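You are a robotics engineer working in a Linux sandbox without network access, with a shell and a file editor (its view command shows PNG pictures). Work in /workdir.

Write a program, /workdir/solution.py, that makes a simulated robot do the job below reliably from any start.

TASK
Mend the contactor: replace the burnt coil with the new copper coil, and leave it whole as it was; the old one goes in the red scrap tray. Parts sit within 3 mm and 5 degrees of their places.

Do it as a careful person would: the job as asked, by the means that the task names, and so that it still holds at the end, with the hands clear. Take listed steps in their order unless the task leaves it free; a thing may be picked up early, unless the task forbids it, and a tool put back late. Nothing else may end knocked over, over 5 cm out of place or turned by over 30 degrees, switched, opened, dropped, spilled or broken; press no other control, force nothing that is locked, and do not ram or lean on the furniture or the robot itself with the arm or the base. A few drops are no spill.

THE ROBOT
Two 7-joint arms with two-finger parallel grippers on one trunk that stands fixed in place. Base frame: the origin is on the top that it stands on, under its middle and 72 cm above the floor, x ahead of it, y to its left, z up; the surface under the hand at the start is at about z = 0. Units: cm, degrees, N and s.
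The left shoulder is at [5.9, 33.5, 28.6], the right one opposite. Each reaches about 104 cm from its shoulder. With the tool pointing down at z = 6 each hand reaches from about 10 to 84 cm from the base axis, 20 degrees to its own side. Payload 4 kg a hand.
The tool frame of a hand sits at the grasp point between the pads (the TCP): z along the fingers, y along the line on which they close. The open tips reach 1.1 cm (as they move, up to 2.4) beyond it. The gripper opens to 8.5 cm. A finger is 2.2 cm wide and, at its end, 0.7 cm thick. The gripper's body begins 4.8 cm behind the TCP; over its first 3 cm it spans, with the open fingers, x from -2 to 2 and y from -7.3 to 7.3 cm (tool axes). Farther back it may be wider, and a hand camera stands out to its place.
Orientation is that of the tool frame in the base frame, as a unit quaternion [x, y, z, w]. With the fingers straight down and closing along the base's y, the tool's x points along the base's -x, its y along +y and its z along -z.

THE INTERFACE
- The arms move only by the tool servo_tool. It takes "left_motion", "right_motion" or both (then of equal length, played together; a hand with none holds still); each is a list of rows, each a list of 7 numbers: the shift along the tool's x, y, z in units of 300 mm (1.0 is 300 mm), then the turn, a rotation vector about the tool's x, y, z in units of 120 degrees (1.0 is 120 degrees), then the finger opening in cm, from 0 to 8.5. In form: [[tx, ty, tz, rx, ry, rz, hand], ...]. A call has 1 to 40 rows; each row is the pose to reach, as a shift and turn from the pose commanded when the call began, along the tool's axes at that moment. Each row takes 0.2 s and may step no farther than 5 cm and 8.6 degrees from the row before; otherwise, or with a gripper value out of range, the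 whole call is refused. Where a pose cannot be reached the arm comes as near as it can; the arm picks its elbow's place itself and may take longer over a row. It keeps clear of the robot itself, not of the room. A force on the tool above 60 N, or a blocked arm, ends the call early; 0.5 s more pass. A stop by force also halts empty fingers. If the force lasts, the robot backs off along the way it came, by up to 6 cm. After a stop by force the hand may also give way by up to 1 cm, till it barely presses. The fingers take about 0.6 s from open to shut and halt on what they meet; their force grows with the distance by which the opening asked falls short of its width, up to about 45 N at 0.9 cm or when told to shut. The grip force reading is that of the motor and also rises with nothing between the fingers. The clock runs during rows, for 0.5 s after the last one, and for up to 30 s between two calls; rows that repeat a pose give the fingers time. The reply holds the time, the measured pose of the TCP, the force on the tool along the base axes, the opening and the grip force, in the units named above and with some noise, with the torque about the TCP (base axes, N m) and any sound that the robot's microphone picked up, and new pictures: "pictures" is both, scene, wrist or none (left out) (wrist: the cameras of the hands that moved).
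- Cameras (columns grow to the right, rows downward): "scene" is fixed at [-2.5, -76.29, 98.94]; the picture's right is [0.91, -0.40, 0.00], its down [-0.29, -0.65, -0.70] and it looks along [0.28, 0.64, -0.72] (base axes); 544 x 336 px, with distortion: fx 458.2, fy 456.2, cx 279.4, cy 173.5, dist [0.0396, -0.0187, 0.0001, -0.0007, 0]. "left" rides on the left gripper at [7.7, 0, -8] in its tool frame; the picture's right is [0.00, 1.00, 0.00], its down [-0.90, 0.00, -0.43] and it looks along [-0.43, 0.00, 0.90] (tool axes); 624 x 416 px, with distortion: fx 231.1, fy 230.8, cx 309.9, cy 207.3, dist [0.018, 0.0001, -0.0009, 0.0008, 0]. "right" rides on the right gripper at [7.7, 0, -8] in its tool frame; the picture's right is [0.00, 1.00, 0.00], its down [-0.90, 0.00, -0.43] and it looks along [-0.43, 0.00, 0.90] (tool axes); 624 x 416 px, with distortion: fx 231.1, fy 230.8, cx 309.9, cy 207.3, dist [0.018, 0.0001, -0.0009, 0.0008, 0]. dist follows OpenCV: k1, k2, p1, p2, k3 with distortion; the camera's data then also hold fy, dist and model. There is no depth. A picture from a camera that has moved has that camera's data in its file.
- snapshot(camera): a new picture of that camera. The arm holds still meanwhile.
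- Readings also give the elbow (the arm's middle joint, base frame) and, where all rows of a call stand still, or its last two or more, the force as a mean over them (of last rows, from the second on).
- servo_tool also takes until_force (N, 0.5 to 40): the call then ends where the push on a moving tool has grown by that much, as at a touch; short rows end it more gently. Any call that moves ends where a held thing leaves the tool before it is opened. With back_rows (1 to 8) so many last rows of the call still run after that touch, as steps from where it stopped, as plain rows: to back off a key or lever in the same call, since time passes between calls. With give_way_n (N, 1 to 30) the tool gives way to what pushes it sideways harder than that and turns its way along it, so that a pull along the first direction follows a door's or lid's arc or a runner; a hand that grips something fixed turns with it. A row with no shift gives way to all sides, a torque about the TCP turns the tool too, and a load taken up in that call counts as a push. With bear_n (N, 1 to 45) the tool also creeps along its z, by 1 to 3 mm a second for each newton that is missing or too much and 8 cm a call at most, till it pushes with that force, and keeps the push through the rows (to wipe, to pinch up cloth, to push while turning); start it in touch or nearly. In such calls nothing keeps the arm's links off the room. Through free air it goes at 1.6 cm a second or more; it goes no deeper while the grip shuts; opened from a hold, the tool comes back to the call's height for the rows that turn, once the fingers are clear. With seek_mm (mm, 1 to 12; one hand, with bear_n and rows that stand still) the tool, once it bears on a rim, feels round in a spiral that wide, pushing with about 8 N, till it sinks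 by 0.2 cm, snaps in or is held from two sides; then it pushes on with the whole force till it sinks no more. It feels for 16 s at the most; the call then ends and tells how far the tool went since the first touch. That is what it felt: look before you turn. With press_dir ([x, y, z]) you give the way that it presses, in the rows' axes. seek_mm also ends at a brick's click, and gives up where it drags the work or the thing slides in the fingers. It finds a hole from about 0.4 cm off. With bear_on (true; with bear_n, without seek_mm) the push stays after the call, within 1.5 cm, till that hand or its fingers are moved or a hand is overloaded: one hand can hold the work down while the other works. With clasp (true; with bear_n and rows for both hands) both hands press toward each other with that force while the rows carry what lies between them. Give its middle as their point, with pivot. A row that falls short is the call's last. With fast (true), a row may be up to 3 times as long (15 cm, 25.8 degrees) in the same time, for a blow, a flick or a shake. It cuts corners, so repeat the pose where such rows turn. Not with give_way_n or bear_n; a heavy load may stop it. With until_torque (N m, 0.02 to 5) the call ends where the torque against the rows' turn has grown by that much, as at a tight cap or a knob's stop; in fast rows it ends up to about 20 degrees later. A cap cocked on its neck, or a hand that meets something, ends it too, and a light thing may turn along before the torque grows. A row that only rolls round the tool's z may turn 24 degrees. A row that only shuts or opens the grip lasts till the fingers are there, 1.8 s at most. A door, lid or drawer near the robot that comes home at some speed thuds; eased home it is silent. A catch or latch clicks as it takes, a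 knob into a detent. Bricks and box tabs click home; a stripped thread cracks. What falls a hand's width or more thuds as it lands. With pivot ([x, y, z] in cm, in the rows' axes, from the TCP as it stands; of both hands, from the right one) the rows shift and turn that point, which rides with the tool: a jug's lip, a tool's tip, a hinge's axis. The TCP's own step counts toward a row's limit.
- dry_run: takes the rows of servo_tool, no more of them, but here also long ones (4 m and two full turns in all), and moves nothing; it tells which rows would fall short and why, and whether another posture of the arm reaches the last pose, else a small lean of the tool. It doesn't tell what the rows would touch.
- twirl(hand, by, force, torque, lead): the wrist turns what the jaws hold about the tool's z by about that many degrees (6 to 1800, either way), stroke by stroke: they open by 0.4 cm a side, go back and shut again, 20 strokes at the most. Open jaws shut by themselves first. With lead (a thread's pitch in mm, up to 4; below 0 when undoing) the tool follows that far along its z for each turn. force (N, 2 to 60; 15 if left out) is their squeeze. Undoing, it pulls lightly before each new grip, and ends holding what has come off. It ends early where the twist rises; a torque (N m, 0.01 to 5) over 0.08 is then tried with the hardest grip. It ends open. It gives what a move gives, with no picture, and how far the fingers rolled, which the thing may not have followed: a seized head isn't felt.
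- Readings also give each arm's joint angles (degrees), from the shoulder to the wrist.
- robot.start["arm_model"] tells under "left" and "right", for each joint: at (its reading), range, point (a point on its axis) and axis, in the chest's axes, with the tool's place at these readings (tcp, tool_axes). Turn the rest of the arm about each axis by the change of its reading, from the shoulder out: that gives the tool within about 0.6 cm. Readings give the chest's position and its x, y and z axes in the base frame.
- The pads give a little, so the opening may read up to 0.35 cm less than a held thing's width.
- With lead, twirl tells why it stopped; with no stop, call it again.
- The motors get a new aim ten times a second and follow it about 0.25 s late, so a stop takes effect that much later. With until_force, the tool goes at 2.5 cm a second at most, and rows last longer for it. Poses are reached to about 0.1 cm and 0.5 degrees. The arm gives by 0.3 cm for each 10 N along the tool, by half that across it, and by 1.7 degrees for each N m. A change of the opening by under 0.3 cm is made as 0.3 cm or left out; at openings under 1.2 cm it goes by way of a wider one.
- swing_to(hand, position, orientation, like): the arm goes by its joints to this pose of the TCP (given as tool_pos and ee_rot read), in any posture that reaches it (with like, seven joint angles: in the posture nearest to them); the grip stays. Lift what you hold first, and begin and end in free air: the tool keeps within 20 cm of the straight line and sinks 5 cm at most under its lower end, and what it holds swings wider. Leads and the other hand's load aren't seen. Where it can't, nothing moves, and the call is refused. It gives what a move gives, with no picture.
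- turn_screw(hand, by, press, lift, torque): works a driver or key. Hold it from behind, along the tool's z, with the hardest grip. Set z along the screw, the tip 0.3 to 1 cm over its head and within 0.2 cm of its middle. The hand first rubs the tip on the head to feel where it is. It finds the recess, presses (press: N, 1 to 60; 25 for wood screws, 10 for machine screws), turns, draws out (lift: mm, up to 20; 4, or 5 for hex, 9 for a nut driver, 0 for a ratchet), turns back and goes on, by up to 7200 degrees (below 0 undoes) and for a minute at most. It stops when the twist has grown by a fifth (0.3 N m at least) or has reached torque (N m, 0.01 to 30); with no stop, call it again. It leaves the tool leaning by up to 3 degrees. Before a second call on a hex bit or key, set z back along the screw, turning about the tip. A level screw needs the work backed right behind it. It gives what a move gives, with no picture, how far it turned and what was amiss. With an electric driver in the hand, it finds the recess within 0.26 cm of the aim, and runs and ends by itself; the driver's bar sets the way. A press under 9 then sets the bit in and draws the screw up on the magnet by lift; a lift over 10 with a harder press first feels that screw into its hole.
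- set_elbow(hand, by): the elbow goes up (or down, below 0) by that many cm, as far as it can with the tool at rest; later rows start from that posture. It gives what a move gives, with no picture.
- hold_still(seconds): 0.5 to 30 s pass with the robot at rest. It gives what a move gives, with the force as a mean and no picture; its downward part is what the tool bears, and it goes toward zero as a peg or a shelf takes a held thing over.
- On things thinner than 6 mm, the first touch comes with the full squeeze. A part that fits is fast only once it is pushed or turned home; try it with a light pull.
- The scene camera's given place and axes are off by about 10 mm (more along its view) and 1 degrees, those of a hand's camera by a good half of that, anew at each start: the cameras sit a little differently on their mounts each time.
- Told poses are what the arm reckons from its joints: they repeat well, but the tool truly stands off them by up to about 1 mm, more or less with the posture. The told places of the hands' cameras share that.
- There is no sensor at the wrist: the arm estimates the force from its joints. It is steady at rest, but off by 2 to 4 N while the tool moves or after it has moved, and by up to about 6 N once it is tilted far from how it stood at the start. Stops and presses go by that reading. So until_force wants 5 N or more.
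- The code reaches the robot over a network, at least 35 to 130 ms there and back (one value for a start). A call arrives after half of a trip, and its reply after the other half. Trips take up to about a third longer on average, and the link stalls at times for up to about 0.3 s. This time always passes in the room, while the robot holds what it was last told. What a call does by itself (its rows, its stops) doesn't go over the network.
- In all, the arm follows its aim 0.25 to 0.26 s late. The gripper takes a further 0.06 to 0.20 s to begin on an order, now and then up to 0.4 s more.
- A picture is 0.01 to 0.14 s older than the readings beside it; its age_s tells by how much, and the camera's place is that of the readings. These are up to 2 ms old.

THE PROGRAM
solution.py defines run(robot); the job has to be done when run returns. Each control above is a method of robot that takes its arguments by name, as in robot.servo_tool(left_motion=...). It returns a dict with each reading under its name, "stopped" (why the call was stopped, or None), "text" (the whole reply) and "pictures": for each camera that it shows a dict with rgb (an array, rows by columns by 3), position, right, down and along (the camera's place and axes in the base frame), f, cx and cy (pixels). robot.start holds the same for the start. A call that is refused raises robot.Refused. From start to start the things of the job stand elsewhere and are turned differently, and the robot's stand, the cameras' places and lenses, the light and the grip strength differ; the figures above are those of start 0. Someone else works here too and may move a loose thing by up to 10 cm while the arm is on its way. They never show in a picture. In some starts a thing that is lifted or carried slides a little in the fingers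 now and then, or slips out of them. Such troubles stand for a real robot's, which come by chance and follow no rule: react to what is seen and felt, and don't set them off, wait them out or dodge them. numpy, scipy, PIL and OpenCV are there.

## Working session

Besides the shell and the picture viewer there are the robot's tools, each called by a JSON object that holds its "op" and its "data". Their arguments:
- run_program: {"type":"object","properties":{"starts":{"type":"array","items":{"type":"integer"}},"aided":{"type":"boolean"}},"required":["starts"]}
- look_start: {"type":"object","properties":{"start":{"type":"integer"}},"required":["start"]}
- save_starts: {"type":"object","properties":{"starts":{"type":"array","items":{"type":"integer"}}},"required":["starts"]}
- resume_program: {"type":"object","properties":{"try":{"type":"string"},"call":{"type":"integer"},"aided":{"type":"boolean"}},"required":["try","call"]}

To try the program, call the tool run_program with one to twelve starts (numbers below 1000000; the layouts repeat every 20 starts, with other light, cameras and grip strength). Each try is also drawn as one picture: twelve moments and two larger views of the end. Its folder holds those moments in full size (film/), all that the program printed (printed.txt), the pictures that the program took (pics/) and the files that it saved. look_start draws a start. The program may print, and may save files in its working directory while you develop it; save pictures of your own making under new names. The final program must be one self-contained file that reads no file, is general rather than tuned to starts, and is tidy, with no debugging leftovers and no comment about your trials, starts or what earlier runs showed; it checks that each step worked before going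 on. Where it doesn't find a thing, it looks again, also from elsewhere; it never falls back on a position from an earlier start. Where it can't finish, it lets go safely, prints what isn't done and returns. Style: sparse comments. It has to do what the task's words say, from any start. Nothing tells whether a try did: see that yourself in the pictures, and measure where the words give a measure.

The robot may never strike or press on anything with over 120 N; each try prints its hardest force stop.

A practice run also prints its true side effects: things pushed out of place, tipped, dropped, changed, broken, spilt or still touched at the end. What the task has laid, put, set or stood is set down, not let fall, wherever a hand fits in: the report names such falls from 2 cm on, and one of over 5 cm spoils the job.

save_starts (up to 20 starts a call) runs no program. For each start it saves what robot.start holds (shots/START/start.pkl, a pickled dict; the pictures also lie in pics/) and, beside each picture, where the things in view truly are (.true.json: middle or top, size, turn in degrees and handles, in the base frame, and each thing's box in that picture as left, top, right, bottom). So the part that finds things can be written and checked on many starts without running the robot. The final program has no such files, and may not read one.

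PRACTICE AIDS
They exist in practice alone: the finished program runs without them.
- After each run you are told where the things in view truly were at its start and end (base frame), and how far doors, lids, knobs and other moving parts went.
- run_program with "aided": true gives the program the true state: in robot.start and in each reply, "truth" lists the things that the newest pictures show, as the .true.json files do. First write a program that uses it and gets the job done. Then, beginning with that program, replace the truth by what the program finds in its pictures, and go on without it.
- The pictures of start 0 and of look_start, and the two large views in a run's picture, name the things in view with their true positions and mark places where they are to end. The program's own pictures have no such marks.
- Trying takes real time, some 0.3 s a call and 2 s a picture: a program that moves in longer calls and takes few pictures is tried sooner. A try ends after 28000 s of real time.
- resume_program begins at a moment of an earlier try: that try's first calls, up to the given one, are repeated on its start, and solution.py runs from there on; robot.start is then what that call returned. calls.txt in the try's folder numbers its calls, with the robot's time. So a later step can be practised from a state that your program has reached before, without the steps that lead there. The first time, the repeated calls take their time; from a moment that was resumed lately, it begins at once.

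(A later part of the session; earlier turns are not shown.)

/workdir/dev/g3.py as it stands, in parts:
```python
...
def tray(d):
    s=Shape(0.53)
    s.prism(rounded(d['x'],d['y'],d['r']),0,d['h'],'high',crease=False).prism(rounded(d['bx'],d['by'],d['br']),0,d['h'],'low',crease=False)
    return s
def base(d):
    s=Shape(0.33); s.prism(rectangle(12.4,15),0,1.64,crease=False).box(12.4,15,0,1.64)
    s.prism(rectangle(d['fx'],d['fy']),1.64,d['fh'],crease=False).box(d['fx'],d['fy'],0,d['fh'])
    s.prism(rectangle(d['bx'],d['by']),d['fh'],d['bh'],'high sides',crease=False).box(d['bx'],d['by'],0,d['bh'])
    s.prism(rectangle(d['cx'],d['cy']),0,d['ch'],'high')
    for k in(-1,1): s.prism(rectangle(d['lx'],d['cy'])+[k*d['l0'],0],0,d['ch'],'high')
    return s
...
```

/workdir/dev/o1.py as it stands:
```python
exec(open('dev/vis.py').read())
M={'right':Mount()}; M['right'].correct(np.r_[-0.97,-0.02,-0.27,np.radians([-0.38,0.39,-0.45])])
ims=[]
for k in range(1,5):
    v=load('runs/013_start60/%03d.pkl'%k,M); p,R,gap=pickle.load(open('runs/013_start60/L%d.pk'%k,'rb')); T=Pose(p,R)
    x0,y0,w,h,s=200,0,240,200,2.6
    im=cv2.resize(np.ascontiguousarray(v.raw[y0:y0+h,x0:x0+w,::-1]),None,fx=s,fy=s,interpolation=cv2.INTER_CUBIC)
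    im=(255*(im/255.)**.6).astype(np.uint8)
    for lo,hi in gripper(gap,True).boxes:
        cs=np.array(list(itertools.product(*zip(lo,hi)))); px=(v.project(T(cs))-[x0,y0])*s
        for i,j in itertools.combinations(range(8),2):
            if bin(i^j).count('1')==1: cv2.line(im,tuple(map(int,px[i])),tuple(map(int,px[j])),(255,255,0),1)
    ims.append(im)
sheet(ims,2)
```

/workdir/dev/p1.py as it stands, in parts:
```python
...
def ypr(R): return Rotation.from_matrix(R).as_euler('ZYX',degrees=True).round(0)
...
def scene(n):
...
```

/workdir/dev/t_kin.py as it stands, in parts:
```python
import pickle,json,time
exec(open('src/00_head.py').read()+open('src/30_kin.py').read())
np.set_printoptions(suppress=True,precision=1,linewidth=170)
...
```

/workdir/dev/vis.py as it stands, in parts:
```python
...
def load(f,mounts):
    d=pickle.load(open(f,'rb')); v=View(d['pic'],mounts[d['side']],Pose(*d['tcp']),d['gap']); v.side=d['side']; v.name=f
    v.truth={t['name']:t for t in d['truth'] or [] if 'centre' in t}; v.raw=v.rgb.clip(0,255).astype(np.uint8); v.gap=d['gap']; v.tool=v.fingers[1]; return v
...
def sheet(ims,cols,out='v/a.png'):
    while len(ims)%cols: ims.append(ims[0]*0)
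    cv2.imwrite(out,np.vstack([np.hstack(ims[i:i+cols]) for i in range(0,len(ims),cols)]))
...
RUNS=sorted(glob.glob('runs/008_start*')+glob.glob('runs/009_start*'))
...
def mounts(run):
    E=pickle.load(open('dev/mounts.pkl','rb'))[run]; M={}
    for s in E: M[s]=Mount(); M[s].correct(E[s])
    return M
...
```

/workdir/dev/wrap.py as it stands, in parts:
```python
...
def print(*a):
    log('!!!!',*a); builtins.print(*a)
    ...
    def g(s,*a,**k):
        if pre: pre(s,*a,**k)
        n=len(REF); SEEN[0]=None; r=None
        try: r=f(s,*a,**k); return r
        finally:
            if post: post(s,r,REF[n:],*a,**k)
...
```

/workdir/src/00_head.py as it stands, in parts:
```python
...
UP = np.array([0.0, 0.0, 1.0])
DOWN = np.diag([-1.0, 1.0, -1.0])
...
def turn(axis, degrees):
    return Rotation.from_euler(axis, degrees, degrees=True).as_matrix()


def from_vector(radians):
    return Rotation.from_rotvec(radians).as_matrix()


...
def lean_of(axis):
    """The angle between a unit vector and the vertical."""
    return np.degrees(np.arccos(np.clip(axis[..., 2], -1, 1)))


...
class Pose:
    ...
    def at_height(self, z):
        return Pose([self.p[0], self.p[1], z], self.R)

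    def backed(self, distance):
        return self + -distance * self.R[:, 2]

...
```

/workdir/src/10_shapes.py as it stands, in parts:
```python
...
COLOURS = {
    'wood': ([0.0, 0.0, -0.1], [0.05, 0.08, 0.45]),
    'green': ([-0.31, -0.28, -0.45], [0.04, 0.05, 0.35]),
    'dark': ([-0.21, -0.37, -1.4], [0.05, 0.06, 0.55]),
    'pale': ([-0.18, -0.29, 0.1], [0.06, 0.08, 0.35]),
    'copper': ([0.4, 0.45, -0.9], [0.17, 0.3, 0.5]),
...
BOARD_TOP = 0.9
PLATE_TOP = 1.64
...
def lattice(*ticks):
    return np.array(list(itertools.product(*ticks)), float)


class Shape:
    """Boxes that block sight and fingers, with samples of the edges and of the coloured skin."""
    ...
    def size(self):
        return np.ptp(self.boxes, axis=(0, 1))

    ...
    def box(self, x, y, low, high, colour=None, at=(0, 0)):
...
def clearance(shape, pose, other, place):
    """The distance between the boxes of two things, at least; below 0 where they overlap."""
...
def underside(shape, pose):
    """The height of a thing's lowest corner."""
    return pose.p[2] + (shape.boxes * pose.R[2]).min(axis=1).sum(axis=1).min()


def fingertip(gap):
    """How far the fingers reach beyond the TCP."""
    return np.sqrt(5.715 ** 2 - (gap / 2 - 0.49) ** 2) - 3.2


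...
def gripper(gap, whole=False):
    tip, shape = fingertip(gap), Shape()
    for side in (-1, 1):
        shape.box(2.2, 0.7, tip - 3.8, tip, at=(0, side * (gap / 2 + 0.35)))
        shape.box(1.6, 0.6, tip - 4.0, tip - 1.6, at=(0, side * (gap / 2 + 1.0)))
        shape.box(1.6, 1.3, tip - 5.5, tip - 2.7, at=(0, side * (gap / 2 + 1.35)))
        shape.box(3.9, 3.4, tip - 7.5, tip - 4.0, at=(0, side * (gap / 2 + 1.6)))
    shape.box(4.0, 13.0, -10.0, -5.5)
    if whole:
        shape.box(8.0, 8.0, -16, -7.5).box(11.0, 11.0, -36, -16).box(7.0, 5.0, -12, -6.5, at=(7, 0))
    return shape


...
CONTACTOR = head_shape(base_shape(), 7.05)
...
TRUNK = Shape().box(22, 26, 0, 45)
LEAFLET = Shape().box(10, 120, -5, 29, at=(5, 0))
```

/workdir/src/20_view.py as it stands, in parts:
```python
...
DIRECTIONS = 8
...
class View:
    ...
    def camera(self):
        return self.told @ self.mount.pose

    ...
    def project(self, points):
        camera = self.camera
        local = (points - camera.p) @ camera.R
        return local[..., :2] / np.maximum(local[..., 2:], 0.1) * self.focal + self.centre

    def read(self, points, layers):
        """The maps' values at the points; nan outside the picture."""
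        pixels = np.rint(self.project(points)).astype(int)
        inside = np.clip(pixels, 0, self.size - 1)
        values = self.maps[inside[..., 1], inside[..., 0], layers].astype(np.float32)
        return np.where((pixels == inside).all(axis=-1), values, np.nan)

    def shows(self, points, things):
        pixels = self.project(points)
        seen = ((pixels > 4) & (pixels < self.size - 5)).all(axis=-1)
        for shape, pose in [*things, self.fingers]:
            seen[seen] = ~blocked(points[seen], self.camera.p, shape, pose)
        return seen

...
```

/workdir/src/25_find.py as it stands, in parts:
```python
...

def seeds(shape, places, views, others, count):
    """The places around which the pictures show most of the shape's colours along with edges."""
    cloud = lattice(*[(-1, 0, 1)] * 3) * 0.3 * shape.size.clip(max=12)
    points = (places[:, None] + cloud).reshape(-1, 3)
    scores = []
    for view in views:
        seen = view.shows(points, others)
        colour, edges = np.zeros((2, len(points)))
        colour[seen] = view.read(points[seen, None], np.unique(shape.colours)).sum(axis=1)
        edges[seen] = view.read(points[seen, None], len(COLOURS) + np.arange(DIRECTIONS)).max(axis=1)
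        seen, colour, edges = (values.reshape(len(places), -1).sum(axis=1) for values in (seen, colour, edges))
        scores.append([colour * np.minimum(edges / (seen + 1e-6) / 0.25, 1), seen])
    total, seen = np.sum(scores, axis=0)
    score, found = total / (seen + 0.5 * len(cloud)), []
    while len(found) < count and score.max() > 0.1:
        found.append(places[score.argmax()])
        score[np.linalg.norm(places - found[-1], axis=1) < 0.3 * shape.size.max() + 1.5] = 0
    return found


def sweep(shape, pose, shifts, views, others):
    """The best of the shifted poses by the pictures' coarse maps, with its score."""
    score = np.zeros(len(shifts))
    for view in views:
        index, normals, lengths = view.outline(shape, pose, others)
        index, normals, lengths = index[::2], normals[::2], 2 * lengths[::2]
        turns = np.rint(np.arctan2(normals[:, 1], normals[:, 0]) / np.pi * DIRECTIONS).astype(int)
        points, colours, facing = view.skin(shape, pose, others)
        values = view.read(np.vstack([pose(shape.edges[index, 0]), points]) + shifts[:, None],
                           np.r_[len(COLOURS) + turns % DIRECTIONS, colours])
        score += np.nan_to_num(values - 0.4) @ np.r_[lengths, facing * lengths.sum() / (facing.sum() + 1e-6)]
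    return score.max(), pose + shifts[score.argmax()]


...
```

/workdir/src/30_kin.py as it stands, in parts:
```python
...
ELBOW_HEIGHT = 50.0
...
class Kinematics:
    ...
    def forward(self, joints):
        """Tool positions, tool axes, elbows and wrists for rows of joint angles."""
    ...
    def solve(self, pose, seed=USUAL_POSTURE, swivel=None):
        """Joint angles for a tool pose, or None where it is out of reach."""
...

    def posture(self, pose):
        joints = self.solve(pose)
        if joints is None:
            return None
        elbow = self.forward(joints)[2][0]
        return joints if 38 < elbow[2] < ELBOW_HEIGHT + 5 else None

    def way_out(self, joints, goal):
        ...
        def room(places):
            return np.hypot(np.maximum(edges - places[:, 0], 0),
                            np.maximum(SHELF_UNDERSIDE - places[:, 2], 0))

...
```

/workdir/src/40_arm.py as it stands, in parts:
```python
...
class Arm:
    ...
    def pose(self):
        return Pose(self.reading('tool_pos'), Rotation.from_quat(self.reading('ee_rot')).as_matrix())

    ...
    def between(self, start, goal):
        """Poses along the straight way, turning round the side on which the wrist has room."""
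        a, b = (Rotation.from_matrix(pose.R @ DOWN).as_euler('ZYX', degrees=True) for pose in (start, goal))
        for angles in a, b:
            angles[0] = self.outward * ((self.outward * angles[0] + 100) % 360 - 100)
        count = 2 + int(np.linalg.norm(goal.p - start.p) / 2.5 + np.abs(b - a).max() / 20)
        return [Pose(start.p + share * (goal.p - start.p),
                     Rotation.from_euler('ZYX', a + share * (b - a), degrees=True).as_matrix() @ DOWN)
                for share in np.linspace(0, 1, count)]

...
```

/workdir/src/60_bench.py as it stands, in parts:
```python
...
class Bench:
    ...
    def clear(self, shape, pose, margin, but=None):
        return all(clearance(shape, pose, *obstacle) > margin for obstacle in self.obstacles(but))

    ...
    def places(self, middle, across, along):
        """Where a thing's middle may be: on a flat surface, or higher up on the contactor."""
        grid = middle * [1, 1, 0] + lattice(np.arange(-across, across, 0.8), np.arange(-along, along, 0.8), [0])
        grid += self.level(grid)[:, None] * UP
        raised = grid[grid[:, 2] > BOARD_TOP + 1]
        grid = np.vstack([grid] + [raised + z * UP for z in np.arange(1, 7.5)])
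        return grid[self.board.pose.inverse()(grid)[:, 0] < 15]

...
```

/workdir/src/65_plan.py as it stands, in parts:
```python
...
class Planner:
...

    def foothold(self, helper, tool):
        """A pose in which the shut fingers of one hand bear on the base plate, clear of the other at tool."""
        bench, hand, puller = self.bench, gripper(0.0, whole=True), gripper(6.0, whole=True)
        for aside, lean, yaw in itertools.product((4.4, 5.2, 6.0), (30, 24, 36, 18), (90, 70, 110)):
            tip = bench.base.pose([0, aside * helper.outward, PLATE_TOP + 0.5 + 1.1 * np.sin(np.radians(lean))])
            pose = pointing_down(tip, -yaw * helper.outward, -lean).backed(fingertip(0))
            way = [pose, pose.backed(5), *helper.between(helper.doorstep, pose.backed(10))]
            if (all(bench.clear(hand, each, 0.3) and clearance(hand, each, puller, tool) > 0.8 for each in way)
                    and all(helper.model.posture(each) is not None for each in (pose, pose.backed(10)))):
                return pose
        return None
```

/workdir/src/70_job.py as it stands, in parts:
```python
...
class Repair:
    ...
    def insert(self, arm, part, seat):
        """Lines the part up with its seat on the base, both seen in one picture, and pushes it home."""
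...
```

View /workdir/v/a.png

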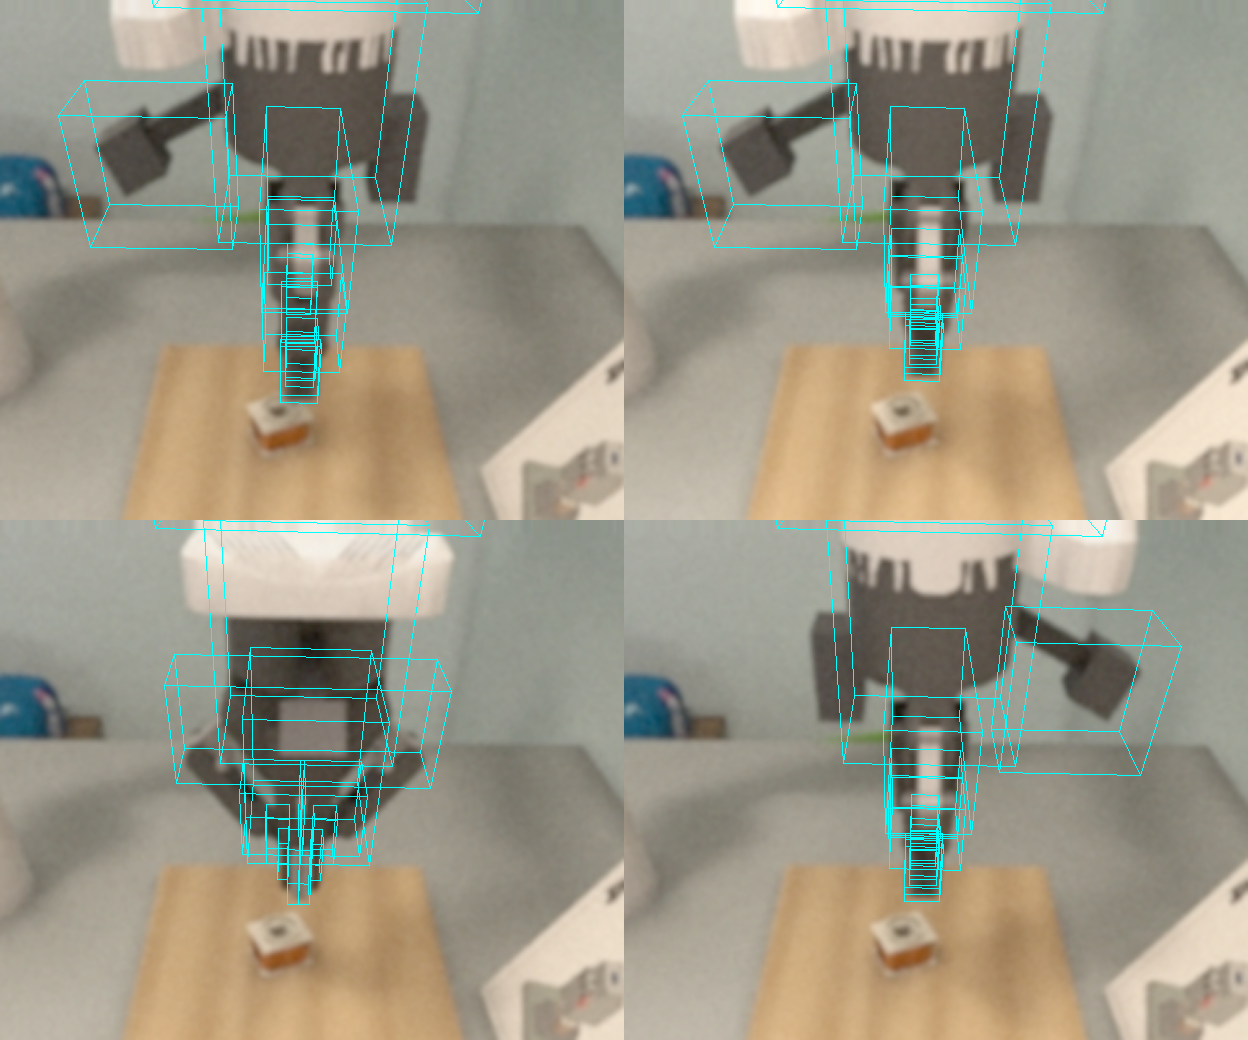

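```bash
cd /workdir && python - <<'E'
def sub(f,a,b):
    s=open(f).read(); assert s.count(a)==1,(f,a,s.count(a)); open(f,'w').write(s.replace(a,b))
sub('src/10_shapes.py','''        shape.box(8.0, 8.0, -16, -7.5).box(11.0, 11.0, -36, -16).box(7.0, 5.0, -12, -6.5, at=(7, 0))
''','''        shape.box(2.8, 1.4, -5.5, -3.2, at=(0, 4.6)).box(2.8, 1.4, -5.5, -3.2, at=(0, -4.6))
        shape.box(8.0, 8.0, -16, -7.5).box(10.0, 10.0, -36, -16).box(3.0, 5.0, -12.4, -7.3, at=(-4.4, 0))
        shape.box(6.4, 3.8, -12.6, -7.6, at=(7.2, 0)).box(6.0, 9.4, -20, -12.9, at=(6.1, 0))
''')
E
python dev/o1.py; cat > dev/p3.py <<'E'
import sys; sys.path.insert(0,'dev')
from p1 import *
J=scene(0); b=J.bench
hand,puller=gripper(0.0,True),gripper(5.6,True)
def fh(b,o,x,y,lean,az,roll):
    R=from_vector(np.radians(lean)*np.cross(UP,turn('z',az*o)[:,0]))@turn('z',roll*o)@DOWN
    P=Pose(b.base.pose([x,y*o,PLATE_TOP]),R).backed(fingertip(0))
    return P+(BOARD_TOP+PLATE_TOP+0.4-underside(Shape().box(2.2,1.4,0,fingertip(0)),P))*UP
tool=b.head.pose@[g for g in b.head.grips if g.square][0].tool
fam=[]
for az,roll in itertools.product((45,60,75,90,105,120),(-60,-45,-30,0,30,60,90)):
    ok=[]
    for x,y in ((0,4.4),(0,5.2),(0,6),(3,4.4),(3,5.2),(-3,4.4),(-3,5.2)):
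        for lean in range(25,70,5):
            P=fh(b,1,x,y,lean,az,roll)
            if min(clearance(hand,P,puller,tool),clearance(hand,P,puller,tool+2.5*UP))>1.0 and underside(Shape().box(1,1,0,1),P)>0 and clearance(hand,P,CONTACTOR,b.base.pose)>0.3:
                body=Shape(); body.boxes=hand.boxes[8:]
                ok.append((x,y,lean,round(underside(body,P),1))); fam.append((x,y,lean,az,roll)); break
    print(az,roll,*['%d,%.1f:%d(%.1f)'%o for o in ok])
pickle.dump(fam,open('/tmp/fam.pk','wb'))
E
python dev/p3.py
```

```text
45 -60 0,6.0:60(1.9) 3,4.4:55(2.5) 3,5.2:50(3.1)
45 -45 0,6.0:65(1.1) 3,4.4:55(2.4) 3,5.2:50(3.1)
45 -30 0,6.0:65(1.0) 3,4.4:45(3.8) 3,5.2:45(3.8)
45 0 0,4.4:60(2.8) 0,5.2:60(2.8) 0,6.0:55(3.4) 3,4.4:40(5.1) 3,5.2:35(5.6)
45 30 0,4.4:65(2.5) 0,5.2:60(3.4) 0,6.0:55(4.4) 3,4.4:55(4.4) 3,5.2:55(4.4) -3,5.2:65(2.5)
45 60 0,4.4:60(3.4) 0,5.2:60(3.4) 0,6.0:60(3.4) 3,4.4:55(4.4) 3,5.2:50(5.3)
45 90 0,5.2:60(2.8) 0,6.0:55(3.4) 3,4.4:50(3.9) 3,5.2:40(5.1)
60 -60 0,4.4:65(1.4) 0,5.2:55(2.8) 0,6.0:50(3.4) 3,4.4:60(2.2) 3,5.2:55(2.8) -3,4.4:55(2.8) -3,5.2:55(2.8)
60 -45 0,5.2:60(1.9) 0,6.0:55(2.5) 3,4.4:60(1.9) 3,5.2:55(2.5) -3,5.2:60(1.9)
60 -30 0,5.2:65(1.1) 0,6.0:60(1.8) 3,4.4:60(1.8) 3,5.2:55(2.4)
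60 0 0,5.2:65(1.4) 0,6.0:60(2.2) 3,4.4:45(4.0) 3,5.2:40(4.6)
60 30 0,4.4:55(4.1) 0,5.2:50(4.6) 0,6.0:45(5.2) 3,4.4:55(4.1) 3,5.2:50(4.6) -3,4.4:65(2.5) -3,5.2:65(2.5)
60 60 0,4.4:65(2.7) 0,5.2:60(3.7) 0,6.0:60(3.7) 3,4.4:60(3.7) 3,5.2:55(4.6) -3,4.4:65(2.7) -3,5.2:65(2.7)
60 90 0,4.4:60(3.5) 0,5.2:55(4.1) 0,6.0:50(4.6) 3,4.4:50(4.6) 3,5.2:45(5.2) -3,5.2:65(2.5)
75 -60 0,4.4:60(1.6) 0,5.2:50(3.7) 0,6.0:45(4.5) 3,4.4:60(1.6) 3,5.2:50(3.7) -3,4.4:55(2.6) -3,5.2:50(3.7)
75 -45 0,4.4:65(1.4) 0,5.2:55(2.8) 0,6.0:50(3.4) 3,4.4:65(1.4) 3,5.2:55(2.8) -3,4.4:55(2.8) -3,5.2:50(3.4)
75 -30 0,4.4:65(1.0) 0,5.2:60(1.9) 0,6.0:55(2.5) 3,4.4:60(1.9) 3,5.2:55(2.5) -3,4.4:65(1.0) -3,5.2:60(1.9)
75 0 0,5.2:60(1.9) 0,6.0:55(2.5) 3,4.4:50(3.1) 3,5.2:45(3.8) -3,5.2:60(1.9)
75 30 0,4.4:60(2.8) 0,5.2:55(3.4) 0,6.0:50(3.9) 3,4.4:50(3.9) 3,5.2:45(4.5) -3,5.2:65(2.0)
75 60 0,4.4:60(3.4) 0,5.2:55(4.4) 0,6.0:55(4.4) 3,4.4:60(3.4) 3,5.2:55(4.4) -3,4.4:55(4.4) -3,5.2:50(5.3)
75 90 0,4.4:65(2.5) 0,5.2:60(3.4) 0,6.0:55(4.4) 3,4.4:50(5.3) 3,5.2:50(5.3) -3,4.4:65(2.5) -3,5.2:60(3.4)
90 -60 0,4.4:50(2.8) 0,5.2:45(4.0) 0,6.0:45(4.0) 3,4.4:55(1.6) 3,5.2:50(2.8) -3,4.4:50(2.8) -3,5.2:45(4.0)
90 -45 0,4.4:60(1.6) 0,5.2:55(2.6) 0,6.0:50(3.7) 3,4.4:65(0.5) 3,5.2:55(2.6) -3,4.4:50(3.7) -3,5.2:45(4.5)
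90 -30 0,4.4:65(1.4) 0,5.2:60(2.2) 0,6.0:55(2.8) 3,4.4:65(1.4) 3,5.2:60(2.2) -3,4.4:45(4.0) -3,5.2:45(4.0)
90 0 0,4.4:65(1.1) 0,5.2:60(1.8) 0,6.0:55(2.4) 3,4.4:65(1.1) 3,5.2:60(1.8) -3,4.4:65(1.1) -3,5.2:60(1.8)
90 30 0,4.4:65(1.4) 0,5.2:60(2.2) 0,6.0:55(2.8) 3,4.4:45(4.0) 3,5.2:45(4.0) -3,4.4:65(1.4) -3,5.2:60(2.2)
90 60 0,4.4:55(4.1) 0,5.2:50(4.6) 0,6.0:50(4.6) 3,4.4:60(3.5) 3,5.2:55(4.1) -3,4.4:55(4.1) -3,5.2:50(4.6)
90 90 0,4.4:60(3.7) 0,5.2:55(4.6) 0,6.0:55(4.6) 3,4.4:60(3.7) 3,5.2:55(4.6) -3,4.4:60(3.7) -3,5.2:55(4.6)
105 -60 0,4.4:55(1.1) 0,5.2:50(2.3) 0,6.0:45(3.5) 3,4.4:55(1.1) 3,5.2:50(2.3) -3,4.4:45(3.5) -3,5.2:45(3.5)
105 -45 0,4.4:55(1.6) 0,5.2:50(2.8) 0,6.0:45(4.0) 3,4.4:65(-0.6) 3,5.2:60(0.5) -3,4.4:50(2.8) -3,5.2:45(4.0)
105 -30 0,4.4:60(1.6) 0,5.2:55(2.6) 0,6.0:50(3.7) 3,5.2:65(0.5) -3,4.4:45(4.5) -3,5.2:40(5.1)
105 0 0,5.2:60(1.9) 0,6.0:55(2.5) 3,5.2:60(1.9) -3,4.4:50(3.1) -3,5.2:45(3.8)
105 30 0,4.4:65(1.0) 0,5.2:60(1.9) 0,6.0:55(2.5) 3,4.4:65(1.0) 3,5.2:60(1.9) -3,4.4:60(1.9) -3,5.2:55(2.5)
105 60 0,4.4:60(2.8) 0,5.2:50(3.9) 0,6.0:45(4.5) 3,4.4:60(2.8) 3,5.2:55(3.4) -3,4.4:60(2.8) -3,5.2:50(3.9)
105 90 0,4.4:65(2.5) 0,5.2:60(3.4) 0,6.0:55(4.4) 3,4.4:65(2.5) 3,5.2:60(3.4) -3,4.4:50(5.3) -3,5.2:50(5.3)
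120 -60 0,4.4:55(1.1) 0,5.2:50(2.3) 0,6.0:45(3.5) 3,4.4:60(-0.1) 3,5.2:55(1.1) -3,4.4:45(3.5) -3,5.2:40(4.7)
120 -45 0,4.4:55(1.1) 0,5.2:50(2.3) 0,6.0:45(3.5) 3,4.4:65(-1.2) 3,5.2:55(1.1) -3,4.4:45(3.5) -3,5.2:40(4.7)
120 -30 0,4.4:50(2.8) 0,5.2:50(2.8) 0,6.0:45(4.0) 3,4.4:65(-0.6) 3,5.2:65(-0.6) -3,4.4:45(4.0) -3,5.2:40(5.1)
120 0 0,5.2:65(1.4) 0,6.0:60(2.2) -3,4.4:45(4.0) -3,5.2:40(4.6)
120 30 0,5.2:65(1.1) 0,6.0:60(1.8) -3,4.4:60(1.8) -3,5.2:55(2.4)
120 60 0,4.4:65(1.4) 0,5.2:55(2.8) 0,6.0:50(3.4) 3,4.4:55(2.8) 3,5.2:50(3.4) -3,4.4:60(2.2) -3,5.2:55(2.8)
120 90 0,4.4:60(3.5) 0,5.2:55(4.1) 0,6.0:50(4.6) 3,5.2:65(2.5) -3,4.4:50(4.6) -3,5.2:45(5.2)
```

View /workdir/v/a.png

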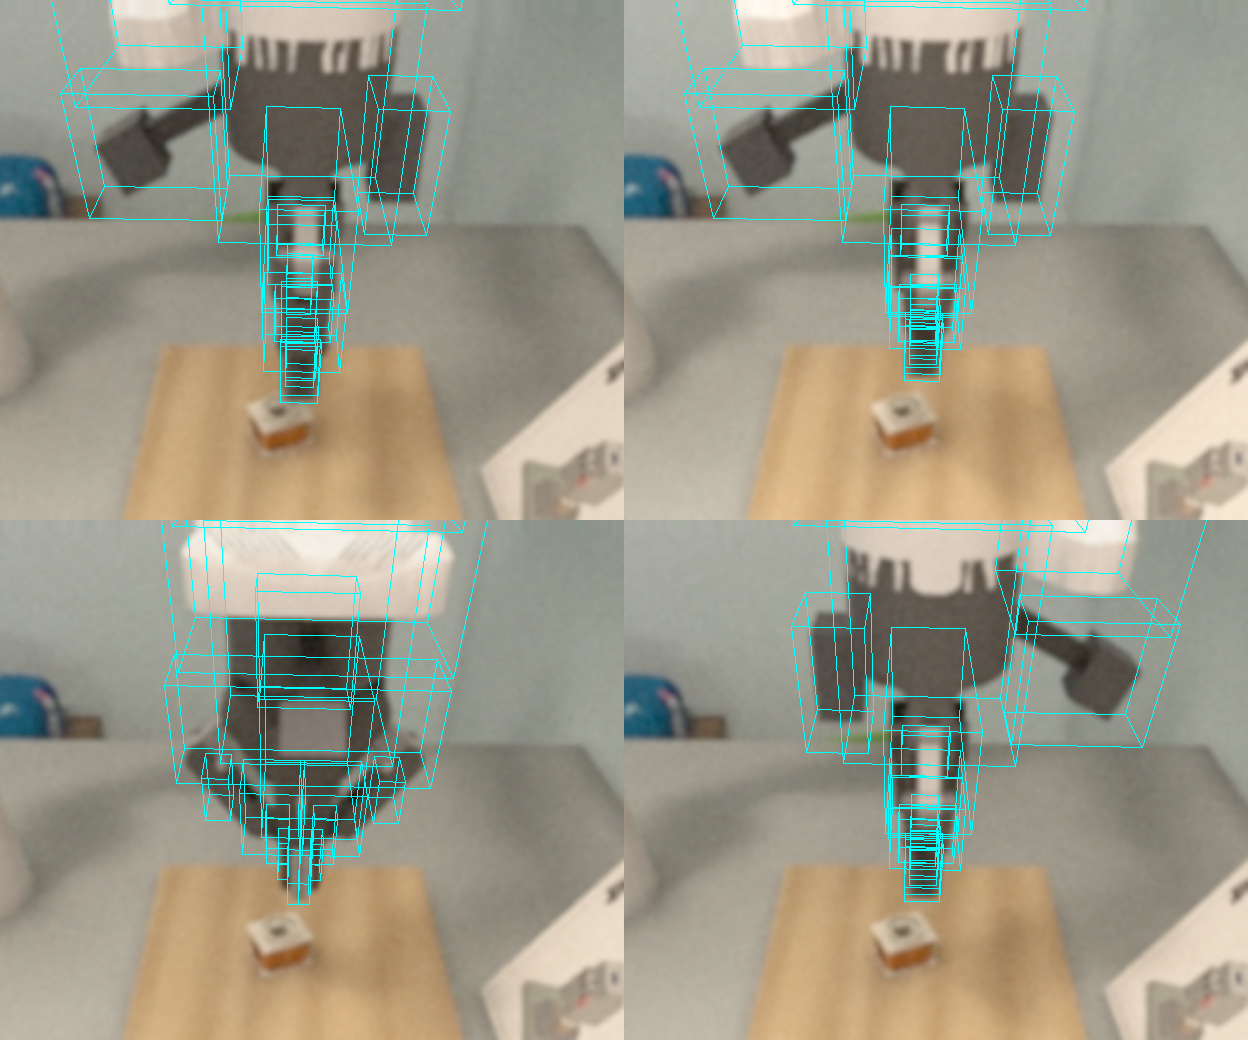

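```bash
cd /workdir && cat > dev/p4.py <<'E'
import sys; sys.path.insert(0,'dev')
from p1 import *
J=scene(0); b=J.bench
hand,puller=gripper(0.0,True),gripper(5.6,True)
def fh(b,o,x,y,lean,az,roll):
    R=from_vector(np.radians(lean)*np.cross(UP,turn('z',az*o)[:,0]))@turn('z',roll*o)@DOWN
    P=Pose(b.base.pose([x,y*o,PLATE_TOP]),R).backed(fingertip(0))
    return P+(BOARD_TOP+PLATE_TOP+0.4-underside(Shape().box(2.2,1.4,0,fingertip(0)),P))*UP
for fam in [(0,5.2,58,90,90),(0,5.2,58,75,105),(0,5.2,58,105,75),(0,5.2,58,120,60),(0,5.2,50,60,30),(0,5.2,45,90,-60),(3,5.2,38,45,0),(0,5.2,50,90,60)]:
    print(fam)
    for arm in b.arms:
        row=[]
        for cx,cy in itertools.product((25.3,30.3,35.3),(-5,5,15)):
            b.base.pose=Pose([cx,cy,.9]); P=fh(b,arm.outward,*fam)
            Q=[arm.model.posture(p) for p in (P,P.backed(6)+4*UP)]
            row.append('      --      ' if any(q is None for q in Q) else '%4d%4d%5d|'%tuple(Q[0][[3,5,6]]))
        print('  ',arm.side[0],*row)
E
python dev/p4.py
```

```text
(0, 5.2, 58, 90, 90)
   r       --             --             --        141 -31   23|       --        135 -45   30|       --        133 -36   19|  127 -38   19|
   l       --             --             --             --        141 -31   23|  134  32  170|  133 -36   19|       --        126  37  162|
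(0, 5.2, 58, 75, 105)
   r  137  30  153|  137 -33   -9|  131 -36  -10|  129  34  138|  128  33  150|  123 -33  -26|  119  39  127|  119  35  134|  114  33  136|
   l  137 -33   -9|  137  30  153|  131  37  129|  128  33  150|  128  34  138|  123  42  123|  119  35  134|  119  39  127|  115  48  120|
(0, 5.2, 58, 105, 75)
   r       --             --             --             --             --             --             --             --             --      
   l       --             --             --             --             --             --             --             --        139  30 -137|
(0, 5.2, 58, 120, 60)
   r       --             --             --             --             --             --             --             --             --      
   l       --             --             --             --             --             --             --             --             --      
(0, 5.2, 50, 60, 30)
   r  129  26  160|  126  19  168|  118  17  171|  120  34  157|  117  27  159|  110  25  160|  110  42  158|  108  36  157|  101  35  157|
   l  126  19  168|  129  26  160|  126  38  157|  117  27  159|  120  34  157|  117  45  158|  108  36  157|  110  42  157|  108  51  160|
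(0, 5.2, 45, 90, -60)
   r       --             --        138  33   39|       --        140  20   56|  131  22   43|  134   2  -75|  132   8   58|  124  12   45|
   l       --             --             --        140  20   56|       --        139  12 -104|  132   8   58|  134   2  -75|  131  18 -104|
(3, 5.2, 38, 45, 0)
   r  118  38  140|  112  34  135|  101  34  134|  109  45  147|  103  41  143|   93  41  143|   99  52  154|   93  49  151|   84  50  152|
   l  112  34  135|  118  39  140|  120  47  149|  103  41  143|  109  45  147|  110  52  155|   93  49  151|   99  52  154|  100  58  161|
(0, 5.2, 50, 90, 60)
   r       --             --             --             --             --        133 -28   81|  134  12 -155|  132 -16   63|  125 -18   71|
   l       --             --             --             --             --        137  17  171|  132 -16   63|  134  12 -155|  129  22  162|
```

```bash
cd /workdir && python - <<'E'
def sub(f,a,b):
    s=open(f).read(); assert s.count(a)==1,(f,a,s.count(a)); open(f,'w').write(s.replace(a,b))
sub('src/30_kin.py','''    def posture(self, pose):
        joints = self.solve(pose)
        if joints is None:
            return None
        elbow = self.forward(joints)[2][0]
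        return joints if 38 < elbow[2] < ELBOW_HEIGHT + 5 else None
''','''    def angles(self, pose):
        """Yaw, pitch and roll from pointing down; the yaw runs round the side on which the wrist has room."""
        yaw, pitch, roll = Rotation.from_matrix(pose.R @ DOWN).as_euler('ZYX', degrees=True)
        return np.array([self.outward * ((self.outward * yaw + 110) % 360 - 110), pitch, roll])

    def posture(self, pose):
        """Joint angles with the elbow out and the wrist neither straight nor wound round, or None."""
        joints = self.solve(pose)
        if joints is None or joints[5] < 12 or abs(joints[6] + self.outward * self.angles(pose)[0] - 80) > 150:
            return None
        return joints if 38 < self.forward(joints)[2][0, 2] < ELBOW_HEIGHT + 5 else None
''')
sub('src/40_arm.py','''        """Poses along the straight way, turning round the side on which the wrist has room."""
        a, b = (Rotation.from_matrix(pose.R @ DOWN).as_euler('ZYX', degrees=True) for pose in (start, goal))
        for angles in a, b:
            angles[0] = self.outward * ((self.outward * angles[0] + 100) % 360 - 100)
''','''        """Poses along the straight way."""
        a, b = self.model.angles(start), self.model.angles(goal)
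''')
s=open('src/65_plan.py').read()
s=s[:s.index('    def foothold')]+'''    def foothold(self, helper, tool):
        """A pose in which the shut fingers of one hand bear on the base plate, clear of the other at tool."""
        bench, hand, puller = self.bench, gripper(0.0, whole=True), gripper(5.6, whole=True)
        out = helper.outward
        for lean, bearing, yaw in itertools.product((38, 44, 50), (50, 62), (8, 0, 30)):
            R = from_vector(np.radians(lean) * turn('z', bearing * out)[:, 1]) @ turn('z', yaw * out) @ DOWN
            pose = Pose(bench.base.pose([3.0, 5.0 * out, PLATE_TOP + 1.3]), R).backed(fingertip(0))
            way = [pose, pose.backed(4), *helper.between(helper.doorstep, pose.backed(8))]
            if (all(bench.clear(hand, each, 0.2) and clearance(hand, each, puller, tool) > 0.8 for each in way)
                    and all(helper.model.posture(each) is not None for each in (pose, pose.backed(8)))):
                return pose
        return None
'''
open('src/65_plan.py','w').write(s)
s=open('src/70_job.py').read().replace('backed(10)','backed(8)'); open('src/70_job.py','w').write(s)
E
cat > dev/p5.py <<'E'
import sys; sys.path.insert(0,'dev')
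from p1 import *
J=scene(0); b=J.bench; b.new.pose=None
for cx,cy in itertools.product((25.3,30.3,35.3),(-5,5,15)):
    b.base.pose=Pose([cx,cy,.9]); b.board.pose=b.base.pose+[.5,0,0]; b.tray.pose=b.base.pose+[2.5,-25,0]
    for p in (b.head,b.spring,b.old): p.pose=b.base.pose@p.seat
    tool=b.head.pose@[g for g in b.head.grips if g.square][0].tool
    for arm in b.arms:
        b.new.pose=b.base.pose+[6,13,1.6]
        f=J.planner.foothold(arm,tool)
        if not f: print(cx,cy,arm.side,'none'); continue
        Q=[arm.model.posture(P) for P in arm.between(arm.doorstep,f.backed(8))+[f.backed(4),f]]
        G=np.array([q for q in Q if q is not None])
        print(cx,cy,arm.side,ypr(f.R@DOWN),'lean %.0f'%lean_of(-f.R[:,2]),'gaps',sum(q is None for q in Q),'jump %.0f'%np.abs(np.diff(G,axis=0)).max(),G[-1],'q7max %.0f'%G[:,6].max(),'clr %.1f'%clearance(gripper(0.,True),f,gripper(5.6,True),tool),arm.model.forward(G[-1])[2][0])
E
python dev/p5.py
```

```text
25.3 -5 right [-1. 27. 28.] lean 38 gaps 0 jump 9 [-26.6  60.2 -58.7 121.7  22.2  35.  132. ] q7max 132 clr 1.4 [ 38. -50.  50.]
25.3 -5 left [  1.  27. -28.] lean 38 gaps 0 jump 8 [-10.1  60.1 -56.6 115.5  18.3  30.  125.1] q7max 125 clr 1.4 [41.5 40.2 50. ]
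25.3 5 right [-1. 27. 28.] lean 38 gaps 0 jump 8 [-10.2  60.1 -56.6 115.6  18.2  30.  125.2] q7max 125 clr 1.4 [ 41.5 -40.2  50. ]
25.3 5 left [  1.  27. -28.] lean 38 gaps 0 jump 9 [-26.5  60.2 -58.7 121.6  22.2  35.  131.9] q7max 132 clr 1.4 [38. 50. 50.]
25.3 15 right [-1. 27. 28.] lean 38 gaps 0 jump 8 [  5.7  60.  -52.  105.3  10.2  29.3 124.2] q7max 124 clr 1.4 [ 42.1 -30.1  50.1]
25.3 15 left [  1.  27. -28.] lean 38 gaps 0 jump 9 [-42.9  60.2 -59.1 122.8  24.4  44.1 142.4] q7max 142 clr 1.4 [32.  58.3 49.9]
30.3 -5 right [-1. 27. 28.] lean 38 gaps 0 jump 8 [-24.7  60.1 -55.4 112.4  16.1  41.7 139.9] q7max 140 clr 1.4 [ 38.6 -48.9  50. ]
30.3 -5 left [  1.  27. -28.] lean 38 gaps 0 jump 7 [ -9.4  60.1 -52.9 106.7  11.1  37.3 134.7] q7max 135 clr 1.4 [41.6 39.7 50. ]
30.3 5 right [-1. 27. 28.] lean 38 gaps 0 jump 7 [ -9.4  60.  -52.8 106.7  11.   37.3 134.8] q7max 135 clr 1.4 [ 41.6 -39.7  50. ]
30.3 5 left [  1.  27. -28.] lean 38 gaps 0 jump 8 [-24.7  60.2 -55.5 112.3  16.2  41.8 139.8] q7max 140 clr 1.4 [38.6 48.9 50. ]
30.3 15 right [-1. 27. 28.] lean 38 gaps 0 jump 8 [  6.4  59.9 -47.   97.    2.3  36.7 134.3] q7max 134 clr 1.4 [ 42.  -29.7  50.1]
30.3 15 left [  1.  27. -28.] lean 38 gaps 0 jump 8 [-39.1  60.2 -56.  113.4  19.4  49.6 148.3] q7max 148 clr 1.4 [33.6 56.6 49.9]
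35.3 -5 right [-1. 27. 28.] lean 38 gaps 0 jump 7 [-21.5  60.1 -50.7 102.6  10.3  48.3 147.1] q7max 147 clr 1.4 [ 39.4 -47.   50. ]
35.3 -5 left [  1.  27. -28.] lean 38 gaps 0 jump 7 [ -7.   60.  -47.5  97.2   4.4  44.6 143. ] q7max 143 clr 1.4 [41.8 38.2 50. ]
35.3 5 right [-1. 27. 28.] lean 38 gaps 0 jump 7 [ -7.   60.  -47.4  97.3   4.2  44.6 143.2] q7max 143 clr 1.4 [ 41.9 -38.2  50. ]
35.3 5 left [  1.  27. -28.] lean 38 gaps 0 jump 7 [-21.5  60.1 -50.8 102.5  10.4  48.3 147. ] q7max 147 clr 1.4 [39.4 47.  50. ]
35.3 15 right [-1. 27. 28.] lean 38 gaps 0 jump 9 [  8.9  59.8 -39.6  87.8  -6.   44.7 143.4] q7max 143 clr 1.4 [ 41.8 -28.1  50.1]
35.3 15 left [  1.  27. -28.] lean 38 gaps 0 jump 8 [-34.5  60.2 -51.5 103.5  14.3  55.1 154.2] q7max 154 clr 1.4 [35.4 54.2 49.9]
```

```bash
cd /workdir && python - <<'E'
def sub(f,a,b):
    s=open(f).read(); assert s.count(a)==1,(f,a,s.count(a)); open(f,'w').write(s.replace(a,b))
s=open('src/25_find.py').read()
a=s.index('def seeds'); b=s.index('def sweep')
s=s[:a]+'''def seeds(shape, places, views, clutter, count):
    """The places around which the pictures show most of the shape's colours with edges, off all clutter."""
    cloud = lattice(*[(-1, 0, 1)] * 3) * 0.3 * shape.size.clip(max=12)
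    points = (places[:, None] + cloud).reshape(-1, 3)
    total, weight = np.zeros((2, len(places)))
    for view in views:
        seen = view.shows(points, ())
        seen[seen] = view.shows(4 * points[seen] - 3 * view.camera.p, clutter)
        colour, edges = np.zeros((2, len(points)))
        colour[seen] = view.read(points[seen, None], np.unique(shape.colours)).sum(axis=1)
        edges[seen] = view.read(points[seen, None], len(COLOURS) + np.arange(DIRECTIONS)).max(axis=1)
        seen, colour, edges = (values.reshape(len(places), -1).sum(axis=1) for values in (seen, colour, edges))
        total += colour * np.minimum(edges / (seen + 1e-6) / 0.35, 1)
        weight += seen
    score, found = total / (weight + 0.5 * len(cloud)), []
    while len(found) < count and score.max() > 0.1:
        found.append(places[score.argmax()])
        score[np.linalg.norm(places - found[-1], axis=1) < 0.3 * shape.size.max() + 1.5] = 0
    return found


'''+s[b:]
open('src/25_find.py','w').write(s)
sub('src/10_shapes.py','''LEAFLET = Shape().box(10, 120, -5, 29, at=(5, 0))''','''LEAFLET = Shape().box(10, 120, -5, 29, at=(5, 0))
LABEL = Shape().box(3.4, 13.0, -0.1, 0.1, at=(-11.3, 0))''')
E
cat > dev/s1.py <<'E'
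exec(open('dev/vis.py').read())
class Rb: start=pickle.load(open('shots/0/start.pkl','rb'))
NAMES={'head':'contactor head','spring':'return spring','burnt coil':'burnt coil','new coil':'new copper coil','contactor base':'contactor base','scrap tray':'red scrap tray'}
def states(run):
    M=mounts(run); b=Bench(Rb); T={}
    for f in sorted(glob.glob(run+'/[0-9][0-9]_*.pkl')):
        d=pickle.load(open(f,'rb'))
        if 'along' not in d['pic'] or d['pic']['rgb'].shape[0]!=416: continue
        v=load(f,M); T.update(v.truth)
        if 'contactor base' not in T: continue
        for t in b.things:
            x=T.get(NAMES[t.name])
            if x: t.pose=Pose(x['centre'],turn('z',x['yaw']+90)); t.tilt=x['tilt']
            if x and t not in b.parts: t.pose=t.pose.at_height(.9)
        if not b.board.pose: b.board.pose=b.base.pose+[.5,0,0]
        yield b,v
if __name__=='__main__':
    ims=[]
    for run in RUNS[::4]:
        for b,v in states(run):
            if 'cal0' in v.name and v.side=='left':
                im=np.ascontiguousarray(v.raw[:,:,::-1])
                for S,P in ((LABEL,b.board.pose),(LEAFLET,b.board.pose@Pose([14,0,0],turn('y',19)))):
                    lo,hi=S.boxes[0]; lo=np.maximum(lo,[-50,-25,-1]); hi=np.minimum(hi,[50,25,10])
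                    px=v.project(P(np.array(list(itertools.product(*zip(lo,hi))))))
                    for i,j in itertools.combinations(range(8),2):
                        if bin(i^j).count('1')==1: cv2.line(im,tuple(map(int,px[i])),tuple(map(int,px[j])),(255,255,0),1)
                ims.append(im); break
    sheet(ims,2)
E
python dev/s1.py
```

```text
(no output)
```

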